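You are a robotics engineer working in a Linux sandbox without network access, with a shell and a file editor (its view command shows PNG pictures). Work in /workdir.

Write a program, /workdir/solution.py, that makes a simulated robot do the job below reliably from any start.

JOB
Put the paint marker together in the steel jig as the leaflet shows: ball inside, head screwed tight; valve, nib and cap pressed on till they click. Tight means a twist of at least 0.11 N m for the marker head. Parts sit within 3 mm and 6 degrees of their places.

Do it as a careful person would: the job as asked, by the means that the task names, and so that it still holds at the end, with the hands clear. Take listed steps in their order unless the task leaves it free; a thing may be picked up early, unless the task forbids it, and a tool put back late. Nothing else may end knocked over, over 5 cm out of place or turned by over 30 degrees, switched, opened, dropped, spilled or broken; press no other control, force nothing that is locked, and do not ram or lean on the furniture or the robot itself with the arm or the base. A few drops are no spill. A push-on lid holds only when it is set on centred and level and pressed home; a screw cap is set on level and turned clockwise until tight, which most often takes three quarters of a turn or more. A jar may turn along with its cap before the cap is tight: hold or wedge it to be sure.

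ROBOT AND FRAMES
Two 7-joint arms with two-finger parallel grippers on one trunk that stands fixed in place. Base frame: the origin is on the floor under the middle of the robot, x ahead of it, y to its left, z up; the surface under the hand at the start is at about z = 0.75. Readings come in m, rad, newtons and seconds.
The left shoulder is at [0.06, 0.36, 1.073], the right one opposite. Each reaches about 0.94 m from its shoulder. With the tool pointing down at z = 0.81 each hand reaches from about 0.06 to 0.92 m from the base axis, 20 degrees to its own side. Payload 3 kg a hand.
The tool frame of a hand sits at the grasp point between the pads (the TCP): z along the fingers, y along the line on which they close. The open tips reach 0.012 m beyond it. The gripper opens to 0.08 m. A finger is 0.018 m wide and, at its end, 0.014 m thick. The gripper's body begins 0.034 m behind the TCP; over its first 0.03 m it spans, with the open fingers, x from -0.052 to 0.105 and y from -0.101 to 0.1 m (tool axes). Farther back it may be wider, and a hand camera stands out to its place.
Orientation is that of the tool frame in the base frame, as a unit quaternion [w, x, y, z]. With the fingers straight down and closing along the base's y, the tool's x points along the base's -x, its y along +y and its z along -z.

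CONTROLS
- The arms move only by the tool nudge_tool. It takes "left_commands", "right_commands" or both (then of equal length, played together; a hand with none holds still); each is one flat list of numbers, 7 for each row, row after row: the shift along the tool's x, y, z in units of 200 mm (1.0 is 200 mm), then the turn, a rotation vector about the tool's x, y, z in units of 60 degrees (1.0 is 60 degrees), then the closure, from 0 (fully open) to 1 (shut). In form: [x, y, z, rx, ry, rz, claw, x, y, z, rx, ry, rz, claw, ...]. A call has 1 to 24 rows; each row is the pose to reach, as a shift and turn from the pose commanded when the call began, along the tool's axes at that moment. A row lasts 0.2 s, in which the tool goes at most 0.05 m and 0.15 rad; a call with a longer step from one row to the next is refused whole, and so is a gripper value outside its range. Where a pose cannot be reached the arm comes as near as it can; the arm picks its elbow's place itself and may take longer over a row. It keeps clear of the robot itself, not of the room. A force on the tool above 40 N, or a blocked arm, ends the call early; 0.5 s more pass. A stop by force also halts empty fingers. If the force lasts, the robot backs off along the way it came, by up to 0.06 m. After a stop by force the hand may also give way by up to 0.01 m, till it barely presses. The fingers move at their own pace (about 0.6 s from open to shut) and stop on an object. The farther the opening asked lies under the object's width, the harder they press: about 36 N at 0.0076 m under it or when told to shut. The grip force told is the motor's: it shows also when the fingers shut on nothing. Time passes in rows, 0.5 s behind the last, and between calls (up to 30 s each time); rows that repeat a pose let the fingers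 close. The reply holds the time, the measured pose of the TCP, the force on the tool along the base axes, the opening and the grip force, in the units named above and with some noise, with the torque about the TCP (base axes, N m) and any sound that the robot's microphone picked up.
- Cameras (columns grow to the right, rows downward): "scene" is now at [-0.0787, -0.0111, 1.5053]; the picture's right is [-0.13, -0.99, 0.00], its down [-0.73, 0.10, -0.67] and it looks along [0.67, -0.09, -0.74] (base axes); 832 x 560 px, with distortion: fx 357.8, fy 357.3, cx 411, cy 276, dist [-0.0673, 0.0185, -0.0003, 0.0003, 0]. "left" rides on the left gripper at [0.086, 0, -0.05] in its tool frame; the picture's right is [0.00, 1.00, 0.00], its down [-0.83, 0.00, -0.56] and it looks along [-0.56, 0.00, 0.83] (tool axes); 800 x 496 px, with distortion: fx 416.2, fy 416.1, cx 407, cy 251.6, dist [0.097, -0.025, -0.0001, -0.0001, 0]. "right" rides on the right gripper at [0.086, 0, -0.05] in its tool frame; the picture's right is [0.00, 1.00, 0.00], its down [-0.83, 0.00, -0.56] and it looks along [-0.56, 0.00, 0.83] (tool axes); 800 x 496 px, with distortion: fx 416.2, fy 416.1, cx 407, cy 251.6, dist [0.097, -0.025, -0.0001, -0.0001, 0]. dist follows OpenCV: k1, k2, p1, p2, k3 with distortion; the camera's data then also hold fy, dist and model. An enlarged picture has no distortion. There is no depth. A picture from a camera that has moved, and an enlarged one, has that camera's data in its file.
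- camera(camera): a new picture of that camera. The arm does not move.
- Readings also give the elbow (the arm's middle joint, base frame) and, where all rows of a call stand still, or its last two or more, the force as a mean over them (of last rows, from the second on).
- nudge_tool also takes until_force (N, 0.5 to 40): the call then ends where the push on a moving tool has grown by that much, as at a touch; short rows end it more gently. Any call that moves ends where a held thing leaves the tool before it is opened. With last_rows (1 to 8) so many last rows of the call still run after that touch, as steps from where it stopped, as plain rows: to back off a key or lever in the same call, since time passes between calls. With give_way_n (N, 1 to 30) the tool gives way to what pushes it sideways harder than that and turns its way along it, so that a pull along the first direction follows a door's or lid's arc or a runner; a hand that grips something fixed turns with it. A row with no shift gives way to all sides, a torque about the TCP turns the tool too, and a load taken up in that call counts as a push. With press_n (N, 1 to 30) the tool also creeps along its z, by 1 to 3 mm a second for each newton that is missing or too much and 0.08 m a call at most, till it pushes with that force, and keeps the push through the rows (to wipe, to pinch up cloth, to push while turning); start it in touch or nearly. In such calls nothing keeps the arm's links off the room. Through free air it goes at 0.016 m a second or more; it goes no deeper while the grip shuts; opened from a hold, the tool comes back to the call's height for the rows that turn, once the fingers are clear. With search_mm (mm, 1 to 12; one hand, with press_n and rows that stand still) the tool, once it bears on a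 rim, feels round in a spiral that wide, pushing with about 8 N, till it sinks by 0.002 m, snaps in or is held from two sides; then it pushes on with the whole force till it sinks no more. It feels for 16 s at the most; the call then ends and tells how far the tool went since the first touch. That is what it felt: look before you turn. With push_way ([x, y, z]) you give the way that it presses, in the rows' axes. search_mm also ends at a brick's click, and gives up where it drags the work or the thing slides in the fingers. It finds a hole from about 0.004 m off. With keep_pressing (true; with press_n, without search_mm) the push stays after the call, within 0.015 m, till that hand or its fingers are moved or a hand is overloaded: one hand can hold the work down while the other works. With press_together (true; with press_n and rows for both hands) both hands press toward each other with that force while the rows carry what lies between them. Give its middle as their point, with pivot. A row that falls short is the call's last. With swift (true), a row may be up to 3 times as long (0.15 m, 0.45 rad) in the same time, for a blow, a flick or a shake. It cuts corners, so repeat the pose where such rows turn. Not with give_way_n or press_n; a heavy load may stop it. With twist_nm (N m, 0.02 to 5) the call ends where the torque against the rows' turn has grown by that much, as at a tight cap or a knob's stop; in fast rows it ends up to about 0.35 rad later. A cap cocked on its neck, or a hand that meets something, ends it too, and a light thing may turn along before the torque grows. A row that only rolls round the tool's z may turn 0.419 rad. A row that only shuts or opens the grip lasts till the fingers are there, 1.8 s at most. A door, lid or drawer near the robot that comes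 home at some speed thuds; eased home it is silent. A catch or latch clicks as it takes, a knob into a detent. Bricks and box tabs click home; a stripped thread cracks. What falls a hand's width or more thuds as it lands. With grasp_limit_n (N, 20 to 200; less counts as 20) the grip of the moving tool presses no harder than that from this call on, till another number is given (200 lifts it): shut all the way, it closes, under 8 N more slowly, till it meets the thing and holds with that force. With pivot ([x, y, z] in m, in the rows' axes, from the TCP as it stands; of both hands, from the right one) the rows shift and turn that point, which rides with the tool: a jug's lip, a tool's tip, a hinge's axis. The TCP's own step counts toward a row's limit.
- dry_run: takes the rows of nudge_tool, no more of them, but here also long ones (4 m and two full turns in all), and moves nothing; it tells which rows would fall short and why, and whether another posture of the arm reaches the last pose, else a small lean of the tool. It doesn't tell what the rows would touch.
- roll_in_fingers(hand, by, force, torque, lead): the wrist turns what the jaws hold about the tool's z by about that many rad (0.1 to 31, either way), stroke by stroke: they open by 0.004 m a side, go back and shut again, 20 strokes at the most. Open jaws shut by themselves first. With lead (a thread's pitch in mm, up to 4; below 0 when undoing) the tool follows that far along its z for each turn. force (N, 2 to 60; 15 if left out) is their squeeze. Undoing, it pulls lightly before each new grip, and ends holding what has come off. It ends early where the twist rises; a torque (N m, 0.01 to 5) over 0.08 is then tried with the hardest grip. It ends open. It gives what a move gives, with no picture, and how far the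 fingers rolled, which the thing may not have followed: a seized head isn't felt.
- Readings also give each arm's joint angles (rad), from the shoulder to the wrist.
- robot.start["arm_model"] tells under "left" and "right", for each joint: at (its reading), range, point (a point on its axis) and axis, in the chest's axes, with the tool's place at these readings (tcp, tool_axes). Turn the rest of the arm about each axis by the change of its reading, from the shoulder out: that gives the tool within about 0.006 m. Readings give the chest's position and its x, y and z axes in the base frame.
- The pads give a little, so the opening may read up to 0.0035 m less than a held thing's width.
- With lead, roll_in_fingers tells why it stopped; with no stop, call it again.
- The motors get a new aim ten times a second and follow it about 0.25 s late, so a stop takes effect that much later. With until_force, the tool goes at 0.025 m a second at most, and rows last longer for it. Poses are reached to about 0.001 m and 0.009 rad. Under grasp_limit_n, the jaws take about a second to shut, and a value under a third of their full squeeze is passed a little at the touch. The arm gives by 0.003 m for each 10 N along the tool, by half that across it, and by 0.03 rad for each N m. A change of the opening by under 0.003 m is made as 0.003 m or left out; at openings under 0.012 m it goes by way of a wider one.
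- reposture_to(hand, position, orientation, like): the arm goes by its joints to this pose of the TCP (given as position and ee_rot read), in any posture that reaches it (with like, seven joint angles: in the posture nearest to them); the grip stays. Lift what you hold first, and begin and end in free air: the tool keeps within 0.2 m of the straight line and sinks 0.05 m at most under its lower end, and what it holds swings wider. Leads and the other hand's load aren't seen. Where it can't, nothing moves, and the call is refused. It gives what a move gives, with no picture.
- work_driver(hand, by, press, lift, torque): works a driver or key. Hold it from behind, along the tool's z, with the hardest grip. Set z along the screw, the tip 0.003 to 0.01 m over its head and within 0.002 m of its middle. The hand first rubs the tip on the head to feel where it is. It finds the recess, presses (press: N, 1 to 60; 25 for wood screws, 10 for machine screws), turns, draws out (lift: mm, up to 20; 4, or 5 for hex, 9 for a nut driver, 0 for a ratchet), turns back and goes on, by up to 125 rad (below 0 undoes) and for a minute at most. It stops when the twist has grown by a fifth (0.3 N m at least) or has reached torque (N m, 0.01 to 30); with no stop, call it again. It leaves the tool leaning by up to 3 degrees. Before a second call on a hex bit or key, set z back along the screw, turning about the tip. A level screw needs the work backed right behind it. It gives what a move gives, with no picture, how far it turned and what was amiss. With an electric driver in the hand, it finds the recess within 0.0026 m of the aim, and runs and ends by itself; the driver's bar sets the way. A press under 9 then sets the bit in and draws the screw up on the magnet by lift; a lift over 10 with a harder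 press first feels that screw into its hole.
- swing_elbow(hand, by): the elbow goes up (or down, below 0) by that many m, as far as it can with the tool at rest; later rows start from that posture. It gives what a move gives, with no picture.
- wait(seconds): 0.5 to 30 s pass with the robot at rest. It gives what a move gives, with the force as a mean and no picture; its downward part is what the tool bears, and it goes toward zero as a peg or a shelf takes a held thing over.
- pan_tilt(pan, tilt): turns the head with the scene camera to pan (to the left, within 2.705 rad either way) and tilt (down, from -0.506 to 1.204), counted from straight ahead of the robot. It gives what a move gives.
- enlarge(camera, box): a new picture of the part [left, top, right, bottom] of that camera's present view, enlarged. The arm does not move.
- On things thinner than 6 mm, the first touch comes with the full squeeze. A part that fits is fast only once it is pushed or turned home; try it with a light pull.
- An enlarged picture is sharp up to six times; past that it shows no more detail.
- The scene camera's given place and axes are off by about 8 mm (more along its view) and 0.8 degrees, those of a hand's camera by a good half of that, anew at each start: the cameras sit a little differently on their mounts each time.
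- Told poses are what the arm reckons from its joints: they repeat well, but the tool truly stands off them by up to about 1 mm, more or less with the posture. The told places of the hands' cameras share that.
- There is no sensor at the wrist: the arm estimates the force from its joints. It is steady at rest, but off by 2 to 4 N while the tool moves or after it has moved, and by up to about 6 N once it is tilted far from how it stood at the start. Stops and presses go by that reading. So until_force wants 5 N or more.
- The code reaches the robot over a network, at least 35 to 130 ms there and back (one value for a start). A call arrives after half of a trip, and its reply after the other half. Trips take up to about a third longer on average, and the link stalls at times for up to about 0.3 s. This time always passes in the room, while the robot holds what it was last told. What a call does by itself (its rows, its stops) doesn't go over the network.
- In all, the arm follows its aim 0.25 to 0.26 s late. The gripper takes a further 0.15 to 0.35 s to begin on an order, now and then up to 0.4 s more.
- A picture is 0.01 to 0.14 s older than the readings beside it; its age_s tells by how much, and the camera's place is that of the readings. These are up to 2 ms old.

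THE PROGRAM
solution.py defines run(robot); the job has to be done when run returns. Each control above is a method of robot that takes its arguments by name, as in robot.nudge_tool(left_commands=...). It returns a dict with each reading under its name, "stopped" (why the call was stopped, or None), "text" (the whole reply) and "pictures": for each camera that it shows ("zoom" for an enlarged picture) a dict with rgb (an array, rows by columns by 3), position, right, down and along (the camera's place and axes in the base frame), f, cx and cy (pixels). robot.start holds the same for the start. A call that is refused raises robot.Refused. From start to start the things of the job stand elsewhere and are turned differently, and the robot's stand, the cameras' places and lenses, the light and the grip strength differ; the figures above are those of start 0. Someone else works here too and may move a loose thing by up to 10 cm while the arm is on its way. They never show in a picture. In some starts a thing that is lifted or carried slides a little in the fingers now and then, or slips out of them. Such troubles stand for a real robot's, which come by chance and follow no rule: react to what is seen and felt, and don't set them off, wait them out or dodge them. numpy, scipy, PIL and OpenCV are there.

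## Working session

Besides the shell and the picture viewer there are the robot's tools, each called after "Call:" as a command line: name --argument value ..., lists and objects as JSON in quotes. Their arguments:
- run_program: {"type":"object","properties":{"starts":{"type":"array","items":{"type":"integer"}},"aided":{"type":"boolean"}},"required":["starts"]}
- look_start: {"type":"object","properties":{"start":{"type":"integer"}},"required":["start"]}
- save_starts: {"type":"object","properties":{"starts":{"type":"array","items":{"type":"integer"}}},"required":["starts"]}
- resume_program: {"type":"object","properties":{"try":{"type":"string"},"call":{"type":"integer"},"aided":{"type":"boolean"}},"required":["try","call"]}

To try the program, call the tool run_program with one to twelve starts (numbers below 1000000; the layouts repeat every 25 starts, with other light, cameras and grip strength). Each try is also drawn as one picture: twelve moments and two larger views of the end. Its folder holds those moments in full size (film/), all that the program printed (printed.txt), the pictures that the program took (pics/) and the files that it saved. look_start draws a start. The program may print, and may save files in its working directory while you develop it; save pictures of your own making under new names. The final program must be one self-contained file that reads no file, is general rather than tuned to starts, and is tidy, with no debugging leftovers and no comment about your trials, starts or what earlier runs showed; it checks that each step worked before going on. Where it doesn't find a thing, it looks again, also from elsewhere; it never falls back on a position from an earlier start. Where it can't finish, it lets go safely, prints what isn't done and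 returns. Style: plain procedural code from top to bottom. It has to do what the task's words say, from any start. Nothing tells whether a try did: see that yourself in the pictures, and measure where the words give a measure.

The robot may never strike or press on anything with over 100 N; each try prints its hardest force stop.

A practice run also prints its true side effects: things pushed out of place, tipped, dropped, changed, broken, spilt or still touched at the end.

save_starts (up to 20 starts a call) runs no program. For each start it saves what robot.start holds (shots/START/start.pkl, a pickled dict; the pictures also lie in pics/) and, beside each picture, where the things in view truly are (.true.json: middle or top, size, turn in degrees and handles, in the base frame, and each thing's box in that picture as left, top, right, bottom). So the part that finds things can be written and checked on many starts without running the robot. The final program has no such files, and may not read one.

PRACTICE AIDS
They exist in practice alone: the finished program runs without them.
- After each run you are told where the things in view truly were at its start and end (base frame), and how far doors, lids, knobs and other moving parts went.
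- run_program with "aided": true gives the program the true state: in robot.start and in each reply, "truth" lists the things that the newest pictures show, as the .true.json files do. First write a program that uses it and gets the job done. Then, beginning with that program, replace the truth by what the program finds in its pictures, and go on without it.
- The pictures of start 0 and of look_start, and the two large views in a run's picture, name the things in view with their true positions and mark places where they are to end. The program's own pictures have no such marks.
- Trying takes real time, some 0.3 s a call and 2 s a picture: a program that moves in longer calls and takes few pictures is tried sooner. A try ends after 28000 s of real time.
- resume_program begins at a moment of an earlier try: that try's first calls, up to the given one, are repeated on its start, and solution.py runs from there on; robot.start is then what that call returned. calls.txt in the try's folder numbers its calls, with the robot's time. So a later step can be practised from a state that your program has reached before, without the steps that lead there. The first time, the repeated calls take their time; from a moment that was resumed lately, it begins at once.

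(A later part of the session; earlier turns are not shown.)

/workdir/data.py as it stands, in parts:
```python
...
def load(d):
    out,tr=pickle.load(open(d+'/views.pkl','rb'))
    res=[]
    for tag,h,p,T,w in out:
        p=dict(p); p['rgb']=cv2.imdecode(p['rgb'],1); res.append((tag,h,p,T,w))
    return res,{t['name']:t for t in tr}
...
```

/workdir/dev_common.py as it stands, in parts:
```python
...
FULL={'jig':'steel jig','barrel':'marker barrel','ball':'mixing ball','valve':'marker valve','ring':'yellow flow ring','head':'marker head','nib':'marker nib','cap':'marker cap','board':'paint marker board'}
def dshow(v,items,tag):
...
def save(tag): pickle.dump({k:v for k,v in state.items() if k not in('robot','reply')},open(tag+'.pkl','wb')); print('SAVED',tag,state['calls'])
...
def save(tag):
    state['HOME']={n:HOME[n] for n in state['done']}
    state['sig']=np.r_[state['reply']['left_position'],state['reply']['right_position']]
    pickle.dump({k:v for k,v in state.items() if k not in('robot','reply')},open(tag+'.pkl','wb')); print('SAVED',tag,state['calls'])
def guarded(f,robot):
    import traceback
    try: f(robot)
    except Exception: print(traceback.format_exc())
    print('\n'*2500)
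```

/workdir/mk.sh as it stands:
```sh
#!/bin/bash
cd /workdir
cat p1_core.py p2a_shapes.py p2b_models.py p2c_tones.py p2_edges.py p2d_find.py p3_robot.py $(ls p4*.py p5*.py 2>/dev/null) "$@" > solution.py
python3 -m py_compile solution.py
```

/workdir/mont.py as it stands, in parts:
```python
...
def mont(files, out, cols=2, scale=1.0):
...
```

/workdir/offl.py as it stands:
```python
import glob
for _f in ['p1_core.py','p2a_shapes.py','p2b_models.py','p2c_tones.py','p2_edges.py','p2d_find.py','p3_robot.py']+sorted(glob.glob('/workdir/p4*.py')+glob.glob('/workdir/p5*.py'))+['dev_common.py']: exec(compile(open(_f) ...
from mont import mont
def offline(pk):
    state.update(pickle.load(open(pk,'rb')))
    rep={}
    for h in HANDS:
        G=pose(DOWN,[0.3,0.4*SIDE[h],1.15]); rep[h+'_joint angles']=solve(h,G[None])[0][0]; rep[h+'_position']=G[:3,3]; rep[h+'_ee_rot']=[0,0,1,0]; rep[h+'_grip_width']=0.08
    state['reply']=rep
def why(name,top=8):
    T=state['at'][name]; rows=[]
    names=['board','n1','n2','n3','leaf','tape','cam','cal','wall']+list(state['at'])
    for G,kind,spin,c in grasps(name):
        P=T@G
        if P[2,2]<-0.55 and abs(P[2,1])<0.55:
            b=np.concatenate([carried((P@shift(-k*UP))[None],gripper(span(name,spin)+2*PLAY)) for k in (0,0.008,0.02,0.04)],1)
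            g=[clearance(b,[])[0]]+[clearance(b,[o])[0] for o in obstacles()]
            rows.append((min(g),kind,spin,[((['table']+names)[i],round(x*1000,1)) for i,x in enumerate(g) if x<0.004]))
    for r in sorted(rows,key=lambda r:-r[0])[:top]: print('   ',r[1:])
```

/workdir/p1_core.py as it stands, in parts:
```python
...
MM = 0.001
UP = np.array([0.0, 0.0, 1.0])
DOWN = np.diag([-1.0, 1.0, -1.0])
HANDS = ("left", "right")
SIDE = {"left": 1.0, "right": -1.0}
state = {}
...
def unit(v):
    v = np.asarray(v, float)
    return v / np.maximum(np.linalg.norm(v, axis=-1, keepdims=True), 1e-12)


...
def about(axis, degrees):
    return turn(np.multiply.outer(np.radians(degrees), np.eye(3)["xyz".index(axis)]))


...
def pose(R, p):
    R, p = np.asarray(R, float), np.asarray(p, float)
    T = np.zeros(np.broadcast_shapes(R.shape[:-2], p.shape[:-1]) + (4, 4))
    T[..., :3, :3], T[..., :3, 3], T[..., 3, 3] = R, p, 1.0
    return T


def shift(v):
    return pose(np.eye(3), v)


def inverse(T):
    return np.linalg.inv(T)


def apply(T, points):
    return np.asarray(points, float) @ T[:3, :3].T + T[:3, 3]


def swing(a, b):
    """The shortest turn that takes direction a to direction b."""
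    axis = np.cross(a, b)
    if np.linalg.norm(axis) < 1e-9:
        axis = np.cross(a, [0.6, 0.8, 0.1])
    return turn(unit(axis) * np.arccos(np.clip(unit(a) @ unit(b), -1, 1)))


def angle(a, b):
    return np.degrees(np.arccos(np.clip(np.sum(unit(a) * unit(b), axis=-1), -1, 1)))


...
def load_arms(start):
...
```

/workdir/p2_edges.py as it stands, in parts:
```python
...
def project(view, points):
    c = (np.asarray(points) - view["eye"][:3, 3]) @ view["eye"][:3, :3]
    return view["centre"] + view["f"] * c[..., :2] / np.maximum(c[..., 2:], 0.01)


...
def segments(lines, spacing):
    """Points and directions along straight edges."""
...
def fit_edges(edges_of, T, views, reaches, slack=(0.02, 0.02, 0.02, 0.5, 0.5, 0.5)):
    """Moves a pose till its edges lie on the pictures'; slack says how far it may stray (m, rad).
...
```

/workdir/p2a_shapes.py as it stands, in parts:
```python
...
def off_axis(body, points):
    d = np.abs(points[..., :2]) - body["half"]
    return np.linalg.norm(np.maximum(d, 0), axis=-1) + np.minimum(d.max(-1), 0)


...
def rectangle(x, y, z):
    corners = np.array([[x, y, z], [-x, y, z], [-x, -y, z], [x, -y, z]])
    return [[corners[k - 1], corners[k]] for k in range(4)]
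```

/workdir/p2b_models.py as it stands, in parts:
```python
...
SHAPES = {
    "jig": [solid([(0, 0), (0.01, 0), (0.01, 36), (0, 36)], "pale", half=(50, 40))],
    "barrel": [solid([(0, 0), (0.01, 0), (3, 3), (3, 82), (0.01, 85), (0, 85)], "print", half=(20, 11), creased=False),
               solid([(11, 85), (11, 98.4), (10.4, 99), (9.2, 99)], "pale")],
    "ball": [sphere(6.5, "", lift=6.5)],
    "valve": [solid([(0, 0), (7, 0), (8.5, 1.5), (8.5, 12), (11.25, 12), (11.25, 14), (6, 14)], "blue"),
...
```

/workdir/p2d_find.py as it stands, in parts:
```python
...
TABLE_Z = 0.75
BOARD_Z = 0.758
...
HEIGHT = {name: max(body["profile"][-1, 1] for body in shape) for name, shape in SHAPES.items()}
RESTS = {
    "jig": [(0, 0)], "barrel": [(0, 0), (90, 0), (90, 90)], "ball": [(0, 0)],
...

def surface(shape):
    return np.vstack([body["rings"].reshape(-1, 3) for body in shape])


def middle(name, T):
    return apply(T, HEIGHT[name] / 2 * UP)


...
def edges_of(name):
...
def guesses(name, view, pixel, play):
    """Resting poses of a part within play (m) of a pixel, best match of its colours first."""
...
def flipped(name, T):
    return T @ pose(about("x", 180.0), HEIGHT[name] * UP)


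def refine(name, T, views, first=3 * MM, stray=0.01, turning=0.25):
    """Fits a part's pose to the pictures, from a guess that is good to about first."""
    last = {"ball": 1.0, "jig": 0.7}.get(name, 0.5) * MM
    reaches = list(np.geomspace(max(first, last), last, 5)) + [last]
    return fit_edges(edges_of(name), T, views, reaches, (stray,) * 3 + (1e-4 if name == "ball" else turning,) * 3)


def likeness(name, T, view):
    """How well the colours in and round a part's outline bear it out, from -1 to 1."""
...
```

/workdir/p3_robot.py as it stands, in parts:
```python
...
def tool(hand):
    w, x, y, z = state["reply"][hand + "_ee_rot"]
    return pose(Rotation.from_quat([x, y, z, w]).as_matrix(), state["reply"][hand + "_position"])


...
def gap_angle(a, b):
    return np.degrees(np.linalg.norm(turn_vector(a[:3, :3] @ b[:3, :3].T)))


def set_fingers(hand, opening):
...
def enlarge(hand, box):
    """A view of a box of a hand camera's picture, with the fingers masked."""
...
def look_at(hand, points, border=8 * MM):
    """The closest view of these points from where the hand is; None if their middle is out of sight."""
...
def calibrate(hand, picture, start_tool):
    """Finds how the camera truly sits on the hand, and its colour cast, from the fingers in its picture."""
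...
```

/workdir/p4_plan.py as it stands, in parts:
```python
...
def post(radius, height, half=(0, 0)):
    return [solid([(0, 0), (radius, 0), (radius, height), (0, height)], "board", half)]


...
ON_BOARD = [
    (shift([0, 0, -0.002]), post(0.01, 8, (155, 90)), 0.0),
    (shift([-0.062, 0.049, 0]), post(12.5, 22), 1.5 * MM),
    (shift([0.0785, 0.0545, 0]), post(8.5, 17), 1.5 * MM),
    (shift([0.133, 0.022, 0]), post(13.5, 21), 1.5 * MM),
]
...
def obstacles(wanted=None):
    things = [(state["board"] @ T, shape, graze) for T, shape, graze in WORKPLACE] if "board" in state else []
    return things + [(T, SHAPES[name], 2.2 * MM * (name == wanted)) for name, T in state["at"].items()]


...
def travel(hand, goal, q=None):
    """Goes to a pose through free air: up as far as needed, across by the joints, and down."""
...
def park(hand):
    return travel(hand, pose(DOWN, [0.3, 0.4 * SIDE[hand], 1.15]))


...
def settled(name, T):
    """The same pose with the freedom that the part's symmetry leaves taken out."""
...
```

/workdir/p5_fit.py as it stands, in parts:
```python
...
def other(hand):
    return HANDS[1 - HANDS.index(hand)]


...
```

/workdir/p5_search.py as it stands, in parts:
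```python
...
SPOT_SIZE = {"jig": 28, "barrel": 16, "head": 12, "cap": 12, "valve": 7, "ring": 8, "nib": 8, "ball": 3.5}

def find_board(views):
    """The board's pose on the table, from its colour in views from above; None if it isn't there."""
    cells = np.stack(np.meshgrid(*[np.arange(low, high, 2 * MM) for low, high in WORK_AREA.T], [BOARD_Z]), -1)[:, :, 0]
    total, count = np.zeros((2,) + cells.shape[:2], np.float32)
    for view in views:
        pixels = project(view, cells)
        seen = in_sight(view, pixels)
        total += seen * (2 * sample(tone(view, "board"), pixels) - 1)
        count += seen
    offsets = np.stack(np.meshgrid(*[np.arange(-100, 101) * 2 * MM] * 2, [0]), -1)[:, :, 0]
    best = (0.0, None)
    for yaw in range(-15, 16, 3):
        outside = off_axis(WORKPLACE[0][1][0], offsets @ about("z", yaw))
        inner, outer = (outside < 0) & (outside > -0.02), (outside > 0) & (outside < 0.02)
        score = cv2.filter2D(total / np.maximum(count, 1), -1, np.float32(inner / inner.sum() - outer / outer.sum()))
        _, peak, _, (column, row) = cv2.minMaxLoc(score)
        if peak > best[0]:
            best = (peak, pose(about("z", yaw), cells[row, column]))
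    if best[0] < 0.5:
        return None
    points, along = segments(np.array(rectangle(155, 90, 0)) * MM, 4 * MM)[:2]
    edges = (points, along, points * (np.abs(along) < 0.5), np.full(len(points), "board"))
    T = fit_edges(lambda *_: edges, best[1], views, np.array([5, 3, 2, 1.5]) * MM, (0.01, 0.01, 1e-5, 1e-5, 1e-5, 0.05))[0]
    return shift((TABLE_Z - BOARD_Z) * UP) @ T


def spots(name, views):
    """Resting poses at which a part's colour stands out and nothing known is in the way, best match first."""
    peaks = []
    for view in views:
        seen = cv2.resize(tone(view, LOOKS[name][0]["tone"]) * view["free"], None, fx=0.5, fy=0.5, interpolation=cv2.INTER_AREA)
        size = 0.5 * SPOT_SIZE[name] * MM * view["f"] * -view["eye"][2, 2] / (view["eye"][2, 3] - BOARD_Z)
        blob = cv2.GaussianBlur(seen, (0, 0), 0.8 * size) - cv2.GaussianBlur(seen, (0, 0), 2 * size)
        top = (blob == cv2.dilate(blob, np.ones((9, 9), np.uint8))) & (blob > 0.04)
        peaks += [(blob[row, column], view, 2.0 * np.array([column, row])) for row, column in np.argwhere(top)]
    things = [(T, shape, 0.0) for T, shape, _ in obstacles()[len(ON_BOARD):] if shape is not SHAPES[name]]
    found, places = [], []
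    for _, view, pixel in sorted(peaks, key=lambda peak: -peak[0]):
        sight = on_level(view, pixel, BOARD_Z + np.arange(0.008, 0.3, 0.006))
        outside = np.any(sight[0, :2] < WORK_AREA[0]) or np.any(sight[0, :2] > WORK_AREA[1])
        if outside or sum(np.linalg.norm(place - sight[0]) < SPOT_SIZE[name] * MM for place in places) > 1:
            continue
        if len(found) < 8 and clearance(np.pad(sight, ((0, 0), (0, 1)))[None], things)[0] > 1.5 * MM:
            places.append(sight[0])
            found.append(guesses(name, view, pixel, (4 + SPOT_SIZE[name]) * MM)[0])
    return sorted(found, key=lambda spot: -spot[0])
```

```bash
cd /workdir && python3 - <<'EOF'
s=open('p4_plan.py').read()
s=s.replace('''    (shift([-0.062, 0.049, 0]), post(12.5, 22), 1.5 * MM),
    (shift([0.0785, 0.0545, 0]), post(8.5, 17), 1.5 * MM),
    (shift([0.133, 0.022, 0]), post(13.5, 21), 1.5 * MM),''','''    (shift([-0.06, 0.05, 0]), post(12.5, 16), 1.5 * MM),
    (shift([0.08, 0.055, 0]), post(8.5, 16), 1.5 * MM),
    (shift([0.132, 0.02, 0]), post(14, 22), 1.5 * MM),''')
open('p4_plan.py','w').write(s)
s=open('p5_search.py').read()
a=s.index('    points, along = segments(np.array(rectangle(155'); b=s.index('def spots')
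s=s[:a]+'''    return fit_board(shift((TABLE_Z - BOARD_Z) * UP) @ best[1], views, 10 * MM, 0.05)


'''+s[b:]
s=s.replace('''def find_board(views):''','''def board_edges(T, view, reach):
    points, along = segments(np.array(rectangle(155, 90, 8)) * MM, 3 * MM)[:2]
    columns = [(points, along, points * (np.abs(along) < 0.5) * [1, 1, 0], np.full(len(points), "board"))]
    circle = about("z", np.arange(0, 360, 12.0))
    for place, (nest,), _ in ON_BOARD[1:]:
        radius, height = nest["profile"][2]
        columns.append((apply(place, radius * circle[:, :, 0] + height * UP), circle[:, :, 1], circle[:, :, 0],
                        np.full(len(circle), "")))
    return [np.concatenate(column) for column in zip(*columns)]


def fit_board(T, views, stray, turning):
    return fit_edges(board_edges, T, views, np.array([5, 3, 2, 1.2]) * MM, (stray, stray, 1e-5, 1e-5, 1e-5, turning))[0]


def find_board(views):''')
s+='''

def rested(name, T, eye, reach):
    """The pose moved along the line of sight onto the table or the board, where that is within reach."""
    points = apply(T, surface(SHAPES[name]))
    on_board = off_axis(ON_BOARD[0][1][0], apply(inverse(state["board"]), points)) < -2 * MM
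    gap = (points[:, 2] - np.where(on_board, BOARD_Z, TABLE_Z)).min()
    way = eye - T[:3, 3]
    state["gap"] = gap  #DEV
    return settled(name, shift(way / way[2] * min(-gap, reach) * (gap < reach)) @ T)


def zoom_on(hand, name, point, play):
    radius = np.linalg.norm(surface(SHAPES[name]) - HEIGHT[name] / 2 * UP, axis=1).max()
    return look_at(hand, point + radius * np.vstack([np.eye(3), -np.eye(3)]), play)


def recognise(name, views, point, play):
    """Notes a part's pose if the views (of one camera) show it within play of the point; True if they do."""
    views = [view for view in views if view is not None]
    if not views:
        return False
    view, eye = views[-1], views[-1]["eye"][:3, 3]
    ranked = guesses(name, view, project(view, point), play)
    starts = []
    for score, T in ranked:
        if score > ranked[0][0] - 0.25 and len(starts) < 4 and all(gap_angle(T, U) > 40 for U in starts):
            starts.append(T)
    fits = [refine(name, T, [view], 4 * MM) for T in starts + [state["at"][name]] * (name in state["at"])] if name in state["at"] else [refine(name, T, [view], 4 * MM) for T in starts]
    T, support = max(fits, key=lambda fit: fit[1] + 0.5 * likeness(name, fit[0], view))
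    if len(views) > 1:
        T, support = max((refine(name, shift(nearer * MM * unit(eye - T[:3, 3])) @ T, views) for nearer in (-7, 0, 7, 14)),
                         key=lambda fit: fit[1])
    colour = max(likeness(name, T, view) for view in views)
    dshow(view, [(T, edges_of(name))], name); print('   seen', name, len(views), 'sup %.2f col %.2f' % (support, colour), np.array([f[1] for f in fits]), derr(name, rested(name, T, eye, 0.015 * np.linalg.norm(eye - point))), 'gap %.1f' % (state['gap'] * 1000))  #DEV
    if colour < 0.55 or support < 0.2:
        return False
    state["at"][name] = rested(name, T, eye, 0.015 * np.linalg.norm(eye - point))
    return True


def spot_check(hand, name, T):
    point = middle(name, T)
    return recognise(name, [zoom_on(hand, name, point, 12 * MM)], point, 12 * MM)


def lookout(hand, eye):
    """The tool's pose that puts the camera at eye, facing the middle of the work area."""
    mount = state["camera"][hand]["mount"]
    R = swing(DOWN @ mount[:3, 2], np.array([0.6, 0.03, TABLE_Z]) - eye) @ DOWN
    return pose(R, eye - R @ mount[:3, 3])


def survey(names):
    """Looks for these parts from above, from one side after the other; returns those it didn't find."""
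    missing = [name for name in SPOT_SIZE if name in names]
    for hand, eye in LOOKOUTS:
        if not (park(other(hand)) and travel(hand, lookout(hand, eye))):
            continue
        set_fingers(hand, 0.08)
        missing = [name for name in missing if not (name in state["at"] and spot_check(hand, name, state["at"][name]))]
        if missing:
            tiles = [enlarge(hand, box) for box in TILES]
            for k, tile in enumerate(tiles): dshow(tile, [], 'tile')  #DEV
            if state["board"] is None:
                state["board"] = find_board(tiles)
            if state["board"] is not None:
                missing = [name for name in missing
                           if not any(spot_check(hand, name, T) for score, T in spots(name, tiles)[:2] if score > 0.55)]
        if not missing:
            break
    for name in missing:
        state["at"].pop(name, None)
    return missing
'''
s=s.replace('''    fits = [refine(name, T, [view], 4 * MM) for T in starts + [state["at"][name]] * (name in state["at"])] if name in state["at"] else [refine(name, T, [view], 4 * MM) for T in starts]
''','''    if name in state["at"]:
        starts.append(state["at"][name])
    fits = [refine(name, T, [view], 4 * MM) for T in starts]
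''')
s=s.replace('''

def board_edges''','''LOOKOUTS = [("left", [0.44, 0.14, 1.31]), ("right", [0.44, -0.11, 1.31]), ("left", [0.58, 0.3, 1.24]),
            ("right", [0.62, -0.2, 1.26]), ("left", [0.36, 0.02, 1.2])]
TILES = [[left, top, left + 400, top + 248] for left in (50, 350) for top in (15, 215)]


def board_edges''',1)
open('p5_search.py','w').write(s)
s=open('p4_plan.py').read()
s=s.replace('''if "board" in state else []''','''if state["board"] is not None else []''')
s=s.replace('''    return travel(hand, pose(DOWN, [0.3, 0.4 * SIDE[hand], 1.15]))''','''    goal = pose(DOWN, [0.3, 0.4 * SIDE[hand], 1.15])
    return np.linalg.norm(tool(hand)[:3, 3] - goal[:3, 3]) < 0.02 or travel(hand, goal)''')
open('p4_plan.py','w').write(s)
EOF
cat >> dev_common.py <<'EOF'
def derr(name,T):
    t=state.get('truth',{}).get(FULL[name])
    s='%s ax %s'%(middle(name,T)*1000,T[:3,2])
    return s+(' err %s tilt %d/%d'%((middle(name,T)-t['centre'])*1000,angle(T[:3,2],UP),t['tilt']) if t else '')
EOF
cat > ex7.py <<'EOF'
def main(robot):
    state.update(robot=robot,reply=robot.start,closure={h:0.0 for h in HANDS},camera={},at={},held={},done=[],board=None); load_arms(robot.start)
    state['truth']={t['name']:t for t in robot.start.get('truth',[])}
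    for h in HANDS: print('cal %.2f'%calibrate(h,robot.start['pictures'][h],tool(h)))
    print('MISSING',survey(SPOT_SIZE))
    print('board',(state['board'][:3,3]-state['truth'][FULL['board']]['centre'])*1000)
    save('s0')
def run(robot): guarded(main,robot)
EOF
./mk.sh dev_common.py ex7.py
```

```text
(no output)
```

Call:
run_program --starts '[0,1,2,3,4,5,6,7,8,9,10,11]' --aided true

```text
start 0: the program ran to its end; ended at 26 s after 32 calls; force stops 0; side effects: none; picture: runs/022_start0/film.png
truly, at the start (base frame, m): steel jig middle [0.609, -0.124, 0.776], turned 23.0 degrees; marker barrel middle [0.763, -0.196, 0.773], turned -99.0 degrees; mixing ball middle [0.513, -0.003, 0.764], turned 151.0 degrees; yellow flow ring middle [0.699, -0.016, 0.762], turned 145.0 degrees; marker valve middle [0.814, -0.015, 0.761], turned -84.0 degrees; marker head middle [0.635, 0.029, 0.774], turned 139.0 degrees; marker nib middle [0.444, 0.039, 0.758], turned 5.0 degrees; marker cap middle [0.766, -0.058, 0.772], turned 84.0 degrees; paint marker leaflet middle [0.65, -0.448, 0.883], turned -180.0 degrees; purple tape roll middle [0.468, -0.311, 0.772], turned 0.0 degrees; paint marker board middle [0.63, -0.05, 0.761], turned -180.0 degrees
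truly, at the end (base frame, m): steel jig middle [0.609, -0.124, 0.776], turned 23.0 degrees; marker barrel middle [0.763, -0.196, 0.773], turned -99.0 degrees; mixing ball middle [0.513, -0.003, 0.764], turned 151.0 degrees; yellow flow ring middle [0.699, -0.016, 0.762], turned 145.0 degrees; marker valve middle [0.814, -0.015, 0.761], turned -84.0 degrees; marker head middle [0.635, 0.029, 0.774], turned 139.0 degrees; marker nib middle [0.444, 0.039, 0.758], turned 5.0 degrees; marker cap middle [0.766, -0.058, 0.772], turned 84.0 degrees; purple tape roll middle [0.468, -0.311, 0.772], turned 0.0 degrees

start 1: the program ran to its end; ended at 27 s after 32 calls; force stops 0; side effects: none; picture: runs/022_start1/film.png
truly, at the start (base frame, m): steel jig middle [0.612, -0.009, 0.776], turned 175.0 degrees; marker barrel middle [0.78, -0.032, 0.807], turned 54.0 degrees; mixing ball middle [0.501, 0.027, 0.764], turned -21.0 degrees; yellow flow ring middle [0.679, 0.114, 0.762], turned 29.0 degrees; marker valve middle [0.782, 0.062, 0.773], turned -174.0 degrees; marker head middle [0.507, 0.128, 0.774], turned -66.0 degrees; marker nib middle [0.745, 0.135, 0.765], turned 102.0 degrees; marker cap middle [0.505, -0.021, 0.772], turned -5.0 degrees; paint marker leaflet middle [0.65, -0.348, 0.883], turned -180.0 degrees; purple tape roll middle [0.468, -0.211, 0.772], turned 0.0 degrees; paint marker board middle [0.63, 0.05, 0.761], turned -180.0 degrees
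truly, at the end (base frame, m): steel jig middle [0.612, -0.009, 0.776], turned 175.0 degrees; marker barrel middle [0.78, -0.032, 0.807], turned 54.0 degrees; mixing ball middle [0.501, 0.027, 0.764], turned -21.0 degrees; yellow flow ring middle [0.679, 0.114, 0.762], turned 29.0 degrees; marker valve middle [0.782, 0.062, 0.773], turned -174.0 degrees; marker head middle [0.507, 0.128, 0.774], turned -66.0 degrees; marker nib middle [0.745, 0.135, 0.765], turned 102.0 degrees; marker cap middle [0.505, -0.021, 0.772], turned -5.0 degrees

start 2: the program ran to its end; ended at 27 s after 31 calls; force stops 0; side effects: none; picture: runs/022_start2/film.png
truly, at the start (base frame, m): steel jig middle [0.649, 0.108, 0.776], turned -80.0 degrees; marker barrel middle [0.77, 0.065, 0.807], turned -1.0 degrees; mixing ball middle [0.715, 0.0, 0.756], turned 96.0 degrees; yellow flow ring middle [0.539, 0.107, 0.762], turned 174.0 degrees; marker valve middle [0.777, -0.013, 0.761], turned 172.0 degrees; marker head middle [0.488, -0.01, 0.768], turned -52.0 degrees; marker nib middle [0.453, 0.145, 0.757], turned 165.0 degrees; marker cap middle [0.495, 0.191, 0.772], turned -171.0 degrees; paint marker leaflet middle [0.65, -0.298, 0.883], turned -180.0 degrees; purple tape roll middle [0.468, -0.161, 0.772], turned 0.0 degrees; paint marker board middle [0.63, 0.1, 0.761], turned 180.0 degrees
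truly, at the end (base frame, m): steel jig middle [0.649, 0.108, 0.776], turned -80.0 degrees; marker barrel middle [0.77, 0.065, 0.807], turned -1.0 degrees; mixing ball middle [0.715, 0.0, 0.756], turned 96.0 degrees; yellow flow ring middle [0.539, 0.107, 0.762], turned 174.0 degrees; marker valve middle [0.777, -0.013, 0.761], turned 172.0 degrees; marker head middle [0.488, -0.01, 0.768], turned -52.0 degrees; marker nib middle [0.453, 0.145, 0.757], turned 165.0 degrees; marker cap middle [0.495, 0.191, 0.772], turned -171.0 degrees

start 3: the program ran to its end; ended at 30 s after 32 calls; force stops 0; side effects: none; picture: runs/022_start3/film.png
truly, at the start (base frame, m): steel jig middle [0.693, 0.03, 0.776], turned 10.0 degrees; marker barrel middle [0.773, -0.055, 0.764], turned -9.0 degrees; mixing ball middle [0.727, 0.1, 0.764], turned 95.0 degrees; yellow flow ring middle [0.683, 0.104, 0.762], turned 155.0 degrees; marker valve middle [0.763, 0.172, 0.771], turned -8.0 degrees; marker head middle [0.588, 0.058, 0.774], turned 61.0 degrees; marker nib middle [0.628, 0.186, 0.765], turned 58.0 degrees; marker cap middle [0.807, 0.091, 0.772], turned 95.0 degrees; paint marker leaflet middle [0.7, -0.298, 0.883], turned -180.0 degrees; purple tape roll middle [0.518, -0.161, 0.772], turned 0.0 degrees; paint marker board middle [0.68, 0.1, 0.761], turned -180.0 degrees
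truly, at the end (base frame, m): steel jig middle [0.693, 0.03, 0.776], turned 10.0 degrees; marker barrel middle [0.773, -0.055, 0.764], turned -9.0 degrees; mixing ball middle [0.727, 0.1, 0.764], turned 95.0 degrees; yellow flow ring middle [0.683, 0.104, 0.762], turned 155.0 degrees; marker valve middle [0.763, 0.172, 0.771], turned -8.0 degrees; marker head middle [0.588, 0.058, 0.774], turned 61.0 degrees; marker nib middle [0.628, 0.186, 0.765], turned 58.0 degrees; marker cap middle [0.807, 0.091, 0.772], turned 95.0 degrees

start 4: the program ran to its end; ended at 24 s after 30 calls; force stops 0; side effects: none; picture: runs/022_start4/film.png
truly, at the start (base frame, m): steel jig middle [0.666, -0.176, 0.776], turned -13.0 degrees; marker barrel middle [0.849, -0.176, 0.764], turned 92.0 degrees; mixing ball middle [0.572, -0.187, 0.764], turned 54.0 degrees; yellow flow ring middle [0.784, -0.032, 0.762], turned -36.0 degrees; marker valve middle [0.726, -0.093, 0.771], turned 157.0 degrees; marker head middle [0.536, -0.022, 0.774], turned 75.0 degrees; marker nib middle [0.598, -0.089, 0.765], turned 116.0 degrees; marker cap middle [0.591, -0.012, 0.772], turned 176.0 degrees; purple tape roll middle [0.468, -0.361, 0.772], turned 0.0 degrees; paint marker leaflet middle [0.65, -0.498, 0.883], turned -180.0 degrees; paint marker board middle [0.63, -0.1, 0.761], turned 180.0 degrees
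truly, at the end (base frame, m): steel jig middle [0.666, -0.176, 0.776], turned -13.0 degrees; marker barrel middle [0.849, -0.176, 0.764], turned 92.0 degrees; mixing ball middle [0.572, -0.187, 0.764], turned 54.0 degrees; yellow flow ring middle [0.784, -0.032, 0.762], turned -36.0 degrees; marker valve middle [0.726, -0.093, 0.771], turned 157.0 degrees; marker head middle [0.536, -0.022, 0.774], turned 75.0 degrees; marker nib middle [0.598, -0.089, 0.765], turned 116.0 degrees; marker cap middle [0.591, -0.012, 0.772], turned 176.0 degrees; purple tape roll middle [0.468, -0.361, 0.772], turned 0.0 degrees

start 5: the program ran to its end; ended at 41 s after 43 calls; force stops 0; side effects: none; picture: runs/022_start5/film.png
truly, at the start (base frame, m): steel jig middle [0.486, 0.033, 0.776], turned 153.0 degrees; marker barrel middle [0.783, -0.073, 0.807], turned -113.0 degrees; mixing ball middle [0.661, -0.013, 0.764], turned -167.0 degrees; yellow flow ring middle [0.654, -0.048, 0.762], turned 62.0 degrees; marker valve middle [0.719, 0.008, 0.771], turned -24.0 degrees; marker head middle [0.605, -0.051, 0.774], turned -164.0 degrees; marker nib middle [0.729, -0.104, 0.762], turned -142.0 degrees; marker cap middle [0.644, 0.102, 0.769], turned 130.0 degrees; paint marker leaflet middle [0.65, -0.398, 0.883], turned -180.0 degrees; purple tape roll middle [0.468, -0.261, 0.772], turned 0.0 degrees; paint marker board middle [0.63, 0.0, 0.761], turned 180.0 degrees
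truly, at the end (base frame, m): steel jig middle [0.486, 0.033, 0.776], turned 153.0 degrees; marker barrel middle [0.783, -0.073, 0.807], turned -113.0 degrees; mixing ball middle [0.661, -0.013, 0.764], turned -167.0 degrees; yellow flow ring middle [0.654, -0.048, 0.762], turned 62.0 degrees; marker valve middle [0.719, 0.008, 0.771], turned -24.0 degrees; marker head middle [0.605, -0.051, 0.774], turned -164.0 degrees; marker nib middle [0.729, -0.104, 0.762], turned -142.0 degrees; marker cap middle [0.644, 0.102, 0.769], turned 130.0 degrees

start 6: the program ran to its end; ended at 25 s after 31 calls; force stops 0; side effects: none; picture: runs/022_start6/film.png
truly, at the start (base frame, m): steel jig middle [0.751, -0.128, 0.776], turned 162.0 degrees; marker barrel middle [0.848, -0.11, 0.807], turned -180.0 degrees; mixing ball middle [0.667, -0.034, 0.764], turned -35.0 degrees; yellow flow ring middle [0.849, 0.008, 0.762], turned 72.0 degrees; marker valve middle [0.77, -0.049, 0.771], turned -78.0 degrees; marker head middle [0.649, -0.099, 0.774], turned -147.0 degrees; marker nib middle [0.582, -0.043, 0.765], turned 148.0 degrees; marker cap middle [0.725, 0.006, 0.772], turned 169.0 degrees; purple tape roll middle [0.568, -0.311, 0.772], turned 0.0 degrees; paint marker board middle [0.73, -0.05, 0.761], turned -180.0 degrees; paint marker leaflet middle [0.75, -0.448, 0.883], turned -180.0 degrees
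truly, at the end (base frame, m): steel jig middle [0.751, -0.128, 0.776], turned 162.0 degrees; marker barrel middle [0.848, -0.11, 0.807], turned -180.0 degrees; mixing ball middle [0.667, -0.034, 0.764], turned -35.0 degrees; yellow flow ring middle [0.849, 0.008, 0.762], turned 72.0 degrees; marker valve middle [0.77, -0.049, 0.771], turned -78.0 degrees; marker head middle [0.649, -0.099, 0.774], turned -147.0 degrees; marker nib middle [0.582, -0.043, 0.765], turned 148.0 degrees; marker cap middle [0.725, 0.006, 0.772], turned 169.0 degrees

start 7: the program ran to its end; ended at 29 s after 32 calls; force stops 0; side effects: none; picture: runs/022_start7/film.png
truly, at the start (base frame, m): steel jig middle [0.616, 0.005, 0.775], turned -177.0 degrees; marker barrel middle [0.751, -0.054, 0.764], turned -28.0 degrees; mixing ball middle [0.759, 0.189, 0.764], turned 157.0 degrees; yellow flow ring middle [0.596, 0.091, 0.762], turned 25.0 degrees; marker valve middle [0.858, 0.163, 0.761], turned 89.0 degrees; marker head middle [0.428, 0.045, 0.766], turned -2.0 degrees; marker nib middle [0.659, 0.203, 0.757], turned 101.0 degrees; marker cap middle [0.711, 0.143, 0.773], turned 77.0 degrees; purple tape roll middle [0.518, -0.161, 0.772], turned 0.0 degrees; paint marker leaflet middle [0.7, -0.298, 0.883], turned -180.0 degrees; paint marker board middle [0.68, 0.1, 0.761], turned 180.0 degrees
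truly, at the end (base frame, m): steel jig middle [0.616, 0.005, 0.775], turned -177.0 degrees; marker barrel middle [0.751, -0.054, 0.764], turned -28.0 degrees; mixing ball middle [0.759, 0.189, 0.764], turned 157.0 degrees; yellow flow ring middle [0.596, 0.091, 0.762], turned 25.0 degrees; marker valve middle [0.858, 0.163, 0.761], turned 89.0 degrees; marker head middle [0.428, 0.045, 0.766], turned -2.0 degrees; marker nib middle [0.659, 0.203, 0.757], turned 101.0 degrees; marker cap middle [0.711, 0.143, 0.773], turned 77.0 degrees

start 8: the program ran to its end; ended at 28 s after 32 calls; force stops 0; side effects: none; picture: runs/022_start8/film.png
truly, at the start (base frame, m): steel jig middle [0.541, -0.075, 0.776], turned 144.0 degrees; marker barrel middle [0.745, 0.151, 0.764], turned -171.0 degrees; mixing ball middle [0.59, 0.07, 0.764], turned 55.0 degrees; yellow flow ring middle [0.675, 0.088, 0.763], turned 92.0 degrees; marker valve middle [0.718, -0.012, 0.771], turned -155.0 degrees; marker head middle [0.52, 0.043, 0.774], turned -166.0 degrees; marker nib middle [0.814, -0.091, 0.758], turned -11.0 degrees; marker cap middle [0.355, 0.039, 0.765], turned -178.0 degrees; paint marker leaflet middle [0.65, -0.398, 0.883], turned -180.0 degrees; purple tape roll middle [0.468, -0.261, 0.772], turned 0.0 degrees; paint marker board middle [0.63, 0.0, 0.761], turned 180.0 degrees
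truly, at the end (base frame, m): steel jig middle [0.541, -0.075, 0.776], turned 144.0 degrees; marker barrel middle [0.745, 0.151, 0.764], turned -171.0 degrees; mixing ball middle [0.59, 0.07, 0.764], turned 55.0 degrees; yellow flow ring middle [0.675, 0.088, 0.763], turned 92.0 degrees; marker valve middle [0.718, -0.012, 0.771], turned -155.0 degrees; marker head middle [0.52, 0.043, 0.774], turned -166.0 degrees; marker nib middle [0.814, -0.091, 0.758], turned -11.0 degrees; marker cap middle [0.355, 0.039, 0.765], turned -178.0 degrees; purple tape roll middle [0.468, -0.261, 0.772], turned 0.0 degrees

start 9: the program ran to its end; ended at 26 s after 31 calls; force stops 0; side effects: none; picture: runs/022_start9/film.png
truly, at the start (base frame, m): steel jig middle [0.658, -0.082, 0.776], turned -65.0 degrees; marker barrel middle [0.829, -0.075, 0.807], turned 166.0 degrees; mixing ball middle [0.61, 0.098, 0.756], turned 100.0 degrees; yellow flow ring middle [0.541, 0.049, 0.762], turned -173.0 degrees; marker valve middle [0.775, 0.015, 0.771], turned 46.0 degrees; marker head middle [0.546, -0.077, 0.774], turned 138.0 degrees; marker nib middle [0.729, 0.044, 0.765], turned 99.0 degrees; marker cap middle [0.589, 0.02, 0.772], turned 135.0 degrees; purple tape roll middle [0.518, -0.261, 0.772], turned 0.0 degrees; paint marker leaflet middle [0.7, -0.398, 0.883], turned -180.0 degrees; paint marker board middle [0.68, 0.0, 0.761], turned -180.0 degrees
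truly, at the end (base frame, m): steel jig middle [0.658, -0.082, 0.776], turned -65.0 degrees; marker barrel middle [0.829, -0.075, 0.807], turned 166.0 degrees; mixing ball middle [0.61, 0.098, 0.756], turned 100.0 degrees; yellow flow ring middle [0.541, 0.049, 0.762], turned -173.0 degrees; marker valve middle [0.775, 0.015, 0.771], turned 46.0 degrees; marker head middle [0.546, -0.077, 0.774], turned 138.0 degrees; marker nib middle [0.729, 0.044, 0.765], turned 99.0 degrees; marker cap middle [0.589, 0.02, 0.772], turned 135.0 degrees

start 10: the program ran to its end; ended at 25 s after 30 calls; force stops 0; side effects: none; picture: runs/022_start10/film.png
truly, at the start (base frame, m): steel jig middle [0.63, -0.09, 0.776], turned -180.0 degrees; marker barrel middle [0.742, -0.103, 0.807], turned 104.0 degrees; mixing ball middle [0.522, 0.005, 0.764], turned 179.0 degrees; yellow flow ring middle [0.763, 0.012, 0.762], turned -72.0 degrees; marker valve middle [0.653, -0.019, 0.771], turned -160.0 degrees; marker head middle [0.546, 0.149, 0.766], turned -83.0 degrees; marker nib middle [0.465, 0.048, 0.757], turned 128.0 degrees; marker cap middle [0.502, -0.125, 0.772], turned 31.0 degrees; paint marker leaflet middle [0.65, -0.448, 0.883], turned -180.0 degrees; purple tape roll middle [0.468, -0.311, 0.772], turned 0.0 degrees; paint marker board middle [0.63, -0.05, 0.761], turned -180.0 degrees
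truly, at the end (base frame, m): steel jig middle [0.63, -0.09, 0.776], turned -180.0 degrees; marker barrel middle [0.742, -0.103, 0.807], turned 104.0 degrees; mixing ball middle [0.522, 0.005, 0.764], turned 179.0 degrees; yellow flow ring middle [0.763, 0.012, 0.762], turned -72.0 degrees; marker valve middle [0.653, -0.019, 0.771], turned -160.0 degrees; marker head middle [0.546, 0.149, 0.766], turned -83.0 degrees; marker nib middle [0.465, 0.048, 0.757], turned 128.0 degrees; marker cap middle [0.502, -0.125, 0.772], turned 31.0 degrees; purple tape roll middle [0.468, -0.311, 0.772], turned 0.0 degrees

start 11: the program ran to its end; ended at 24 s after 30 calls; force stops 0; side effects: none; picture: runs/022_start11/film.png
truly, at the start (base frame, m): steel jig middle [0.691, -0.149, 0.775], turned -125.0 degrees; marker barrel middle [0.805, -0.116, 0.807], turned 171.0 degrees; mixing ball middle [0.592, -0.057, 0.764], turned 157.0 degrees; yellow flow ring middle [0.776, -0.03, 0.762], turned 3.0 degrees; marker valve middle [0.871, -0.017, 0.76], turned 27.0 degrees; marker head middle [0.592, 0.027, 0.774], turned -76.0 degrees; marker nib middle [0.532, 0.02, 0.765], turned -15.0 degrees; marker cap middle [0.668, -0.01, 0.772], turned -29.0 degrees; purple tape roll middle [0.518, -0.311, 0.772], turned 0.0 degrees; paint marker leaflet middle [0.7, -0.448, 0.883], turned -180.0 degrees; paint marker board middle [0.68, -0.05, 0.761], turned 180.0 degrees
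truly, at the end (base frame, m): steel jig middle [0.691, -0.149, 0.775], turned -125.0 degrees; marker barrel middle [0.805, -0.116, 0.807], turned 171.0 degrees; mixing ball middle [0.592, -0.057, 0.764], turned 157.0 degrees; yellow flow ring middle [0.776, -0.03, 0.762], turned 3.0 degrees; marker valve middle [0.871, -0.017, 0.76], turned 27.0 degrees; marker head middle [0.592, 0.027, 0.774], turned -76.0 degrees; marker nib middle [0.532, 0.02, 0.765], turned -15.0 degrees; marker cap middle [0.668, -0.01, 0.772], turned -29.0 degrees; purple tape roll middle [0.518, -0.311, 0.772], turned 0.0 degrees
```

```bash
cd /workdir && cat > ana1.py <<'EOF'
import glob,re,sys,numpy as np
for d in sorted(glob.glob('runs/%s_*'%sys.argv[1]),key=lambda d:int(d.split('start')[1])):
    out=d[-7:]
    for l in open(d+'/printed.txt'):
        m=re.match(r'\s+seen (\w+) \d sup (\S+) col (\S+) .* err \[(.*?)\] tilt (\d+)/(\d+) gap (\S+)',l)
        if m:
            e=np.array(m[4].split(),float); s,c=float(m[2]),float(m[3]); t1,t2=int(m[5]),int(m[6])
            if np.linalg.norm(e)>5.5 or s<0.35 or c<0.65 or abs(t1-t2)>3: out+=' |%s s%.2f c%.2f e%s t%d/%d g%s'%(m[1],s,c,np.round(e).astype(int),t1,t2,m[7])
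        elif ('MISSING' in l and '[]' not in l) or 'Error' in l: out+=' '+l.strip()
    print(out)
EOF
python3 ana1.py 022
```

```text
_start0
_start1
_start2 |head s0.24 c0.83 e[-1  2  5] t92/108 g-0.7
_start3
_start4
_start5 |cap s0.46 c0.95 e[-3  0  6] t82/105 g-5.1 |nib s0.64 c0.95 e[-2 -2 -1] t104/75 g-3.6
_start6
_start7
_start8
_start9
start10
start11
```

```bash
cd /workdir && python3 - <<'EOF'
s=open('p2d_find.py').read()
a=s.index('RESTS = {'); b=s.index('def surface')
s=s[:a]+'''LYING = [(90, 0), (74, 0), (106, 0), (0, 0), (180, 0)]
RESTS = {
    "jig": [(0, 0)], "barrel": [(0, 0), (90, 0), (90, 90)], "ball": [(0, 0)],
    "valve": [(0, 0), (76, 0), (115, 0), (180, 0)], "ring": [(0, 0), (32, 0), (90, 0)],
    "head": LYING, "nib": LYING, "cap": LYING,
}


'''+s[b:]
open('p2d_find.py','w').write(s)
s=open('p5_search.py').read()
s=s.replace('''all(gap_angle(T, U) > 40 for U in starts)''','''all(gap_angle(T, U) > 15.5 for U in starts)''').replace('len(starts) < 4','len(starts) < 6')
s=s.replace('''    T, support = max(fits, key=lambda fit: fit[1] + 0.5 * likeness(name, fit[0], view))
''','''    if name in ("nib", "cap", "barrel"):
        fits += [refine(name, flipped(name, T), [view], 4 * MM) for T, _ in sorted(fits, key=lambda fit: -fit[1])[:2]]
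    T, support = max(fits, key=lambda fit: fit[1] + 0.5 * likeness(name, fit[0], view))
''')
open('p5_search.py','w').write(s)
EOF
cat >> offl.py <<'EOF'
def loadview(f):
    p=pickle.load(open(f,'rb'))
    v=dict(rgb=cv2.imdecode(p['rgb'],1).astype(np.float32)/170,eye=p['eye'],f=p['f'],centre=p['centre'],free=cv2.imdecode(p['free'],0).astype(np.float32),tones={},smooth={})
    return v,p
shown=[]
def dshow(v,items,tag):
    im=np.clip(v['rgb'][...,::-1]*255,0,255).astype(np.uint8).copy(); im[v['free']<0.5]//=2
    for T,ed in items:
        e=ed(T,v,0.0005)
        for u,t in zip(project(v,apply(T,e[0])),e[3]):
            if abs(u).max()<5000: cv2.circle(im,tuple(int(x) for x in np.round(u*8)),8,(0,255,0) if t else (0,0,255),-1,cv2.LINE_AA,3)
    cv2.putText(im,tag,(5,20),0,0.7,(255,255,0),2); shown.append(im)
EOF
cat > t17.py <<'EOF'
exec(open('offl.py').read())
for s,n in ((2,'head'),(5,'cap'),(5,'nib'),(0,'cap'),(7,'nib'),(3,'barrel')):
    d='runs/022_start%d/'%s; offline(d+'s0.pkl'); f=sorted(glob.glob(d+'v*_%s.pkl'%n))[-1]; v,p=loadview(f)
    P=middle(n,state['at'].pop(n)); t0=time.time(); recognise(n,[v],P,0.012); print('%.1f s'%(time.time()-t0))
mont([i[100:400,200:600] for i in shown],'tmp/m.jpg',3,1.2)
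EOF
python3 t17.py
```

```text
   seen head 1 sup 0.46 col 0.86 [0.23 0.46 0.12 0.18 0.16 0.09] [487.35 -10.71 767.92] ax [-0.12 -0.94 -0.32] err [-0.65 -0.71 -0.08] tilt 108/108 gap -1.1
0.5 s
   seen cap 1 sup 0.62 col 0.97 [0.4  0.47 0.61 0.52 0.45 0.46 0.57 0.62] [642.97 101.48 769.19] ax [ 0.17  0.95 -0.27] err [-1.03 -0.52  0.19] tilt 105/105 gap -2.8
0.5 s
   seen nib 1 sup 0.82 col 0.95 [0.6  0.64 0.64 0.82 0.38 0.31 0.63 0.82] [ 726.52 -104.13  761.48] ax [-0.36  0.9   0.26] err [-2.48 -0.13 -0.52] tilt 75/75 gap -3.7
0.4 s
   seen cap 1 sup 0.65 col 0.97 [0.44 0.65 0.5  0.42 0.47 0.65 0.45 0.45] [767.93 -59.72 772.19] ax [-1.    0.07  0.01] err [ 1.93 -1.72  0.19] tilt 89/89 gap -1.4
0.5 s
   seen nib 1 sup 0.79 col 0.96 [0.79 0.45 0.45 0.46 0.72 0.48 0.44 0.48] [660.74 202.19 757.55] ax [-0.98 -0.2  -0.  ] err [ 1.74 -0.81  0.55] tilt 90/90 gap 1.3
0.4 s
   seen barrel 1 sup 0.46 col 0.82 [0.31 0.46 0.18 0.2  0.05 0.04 0.2  0.16] [768.6  -55.43 764.72] ax [-0.17 -0.99  0.01] err [-4.4  -0.43  0.72] tilt 89/90 gap 0.6
0.6 s
```

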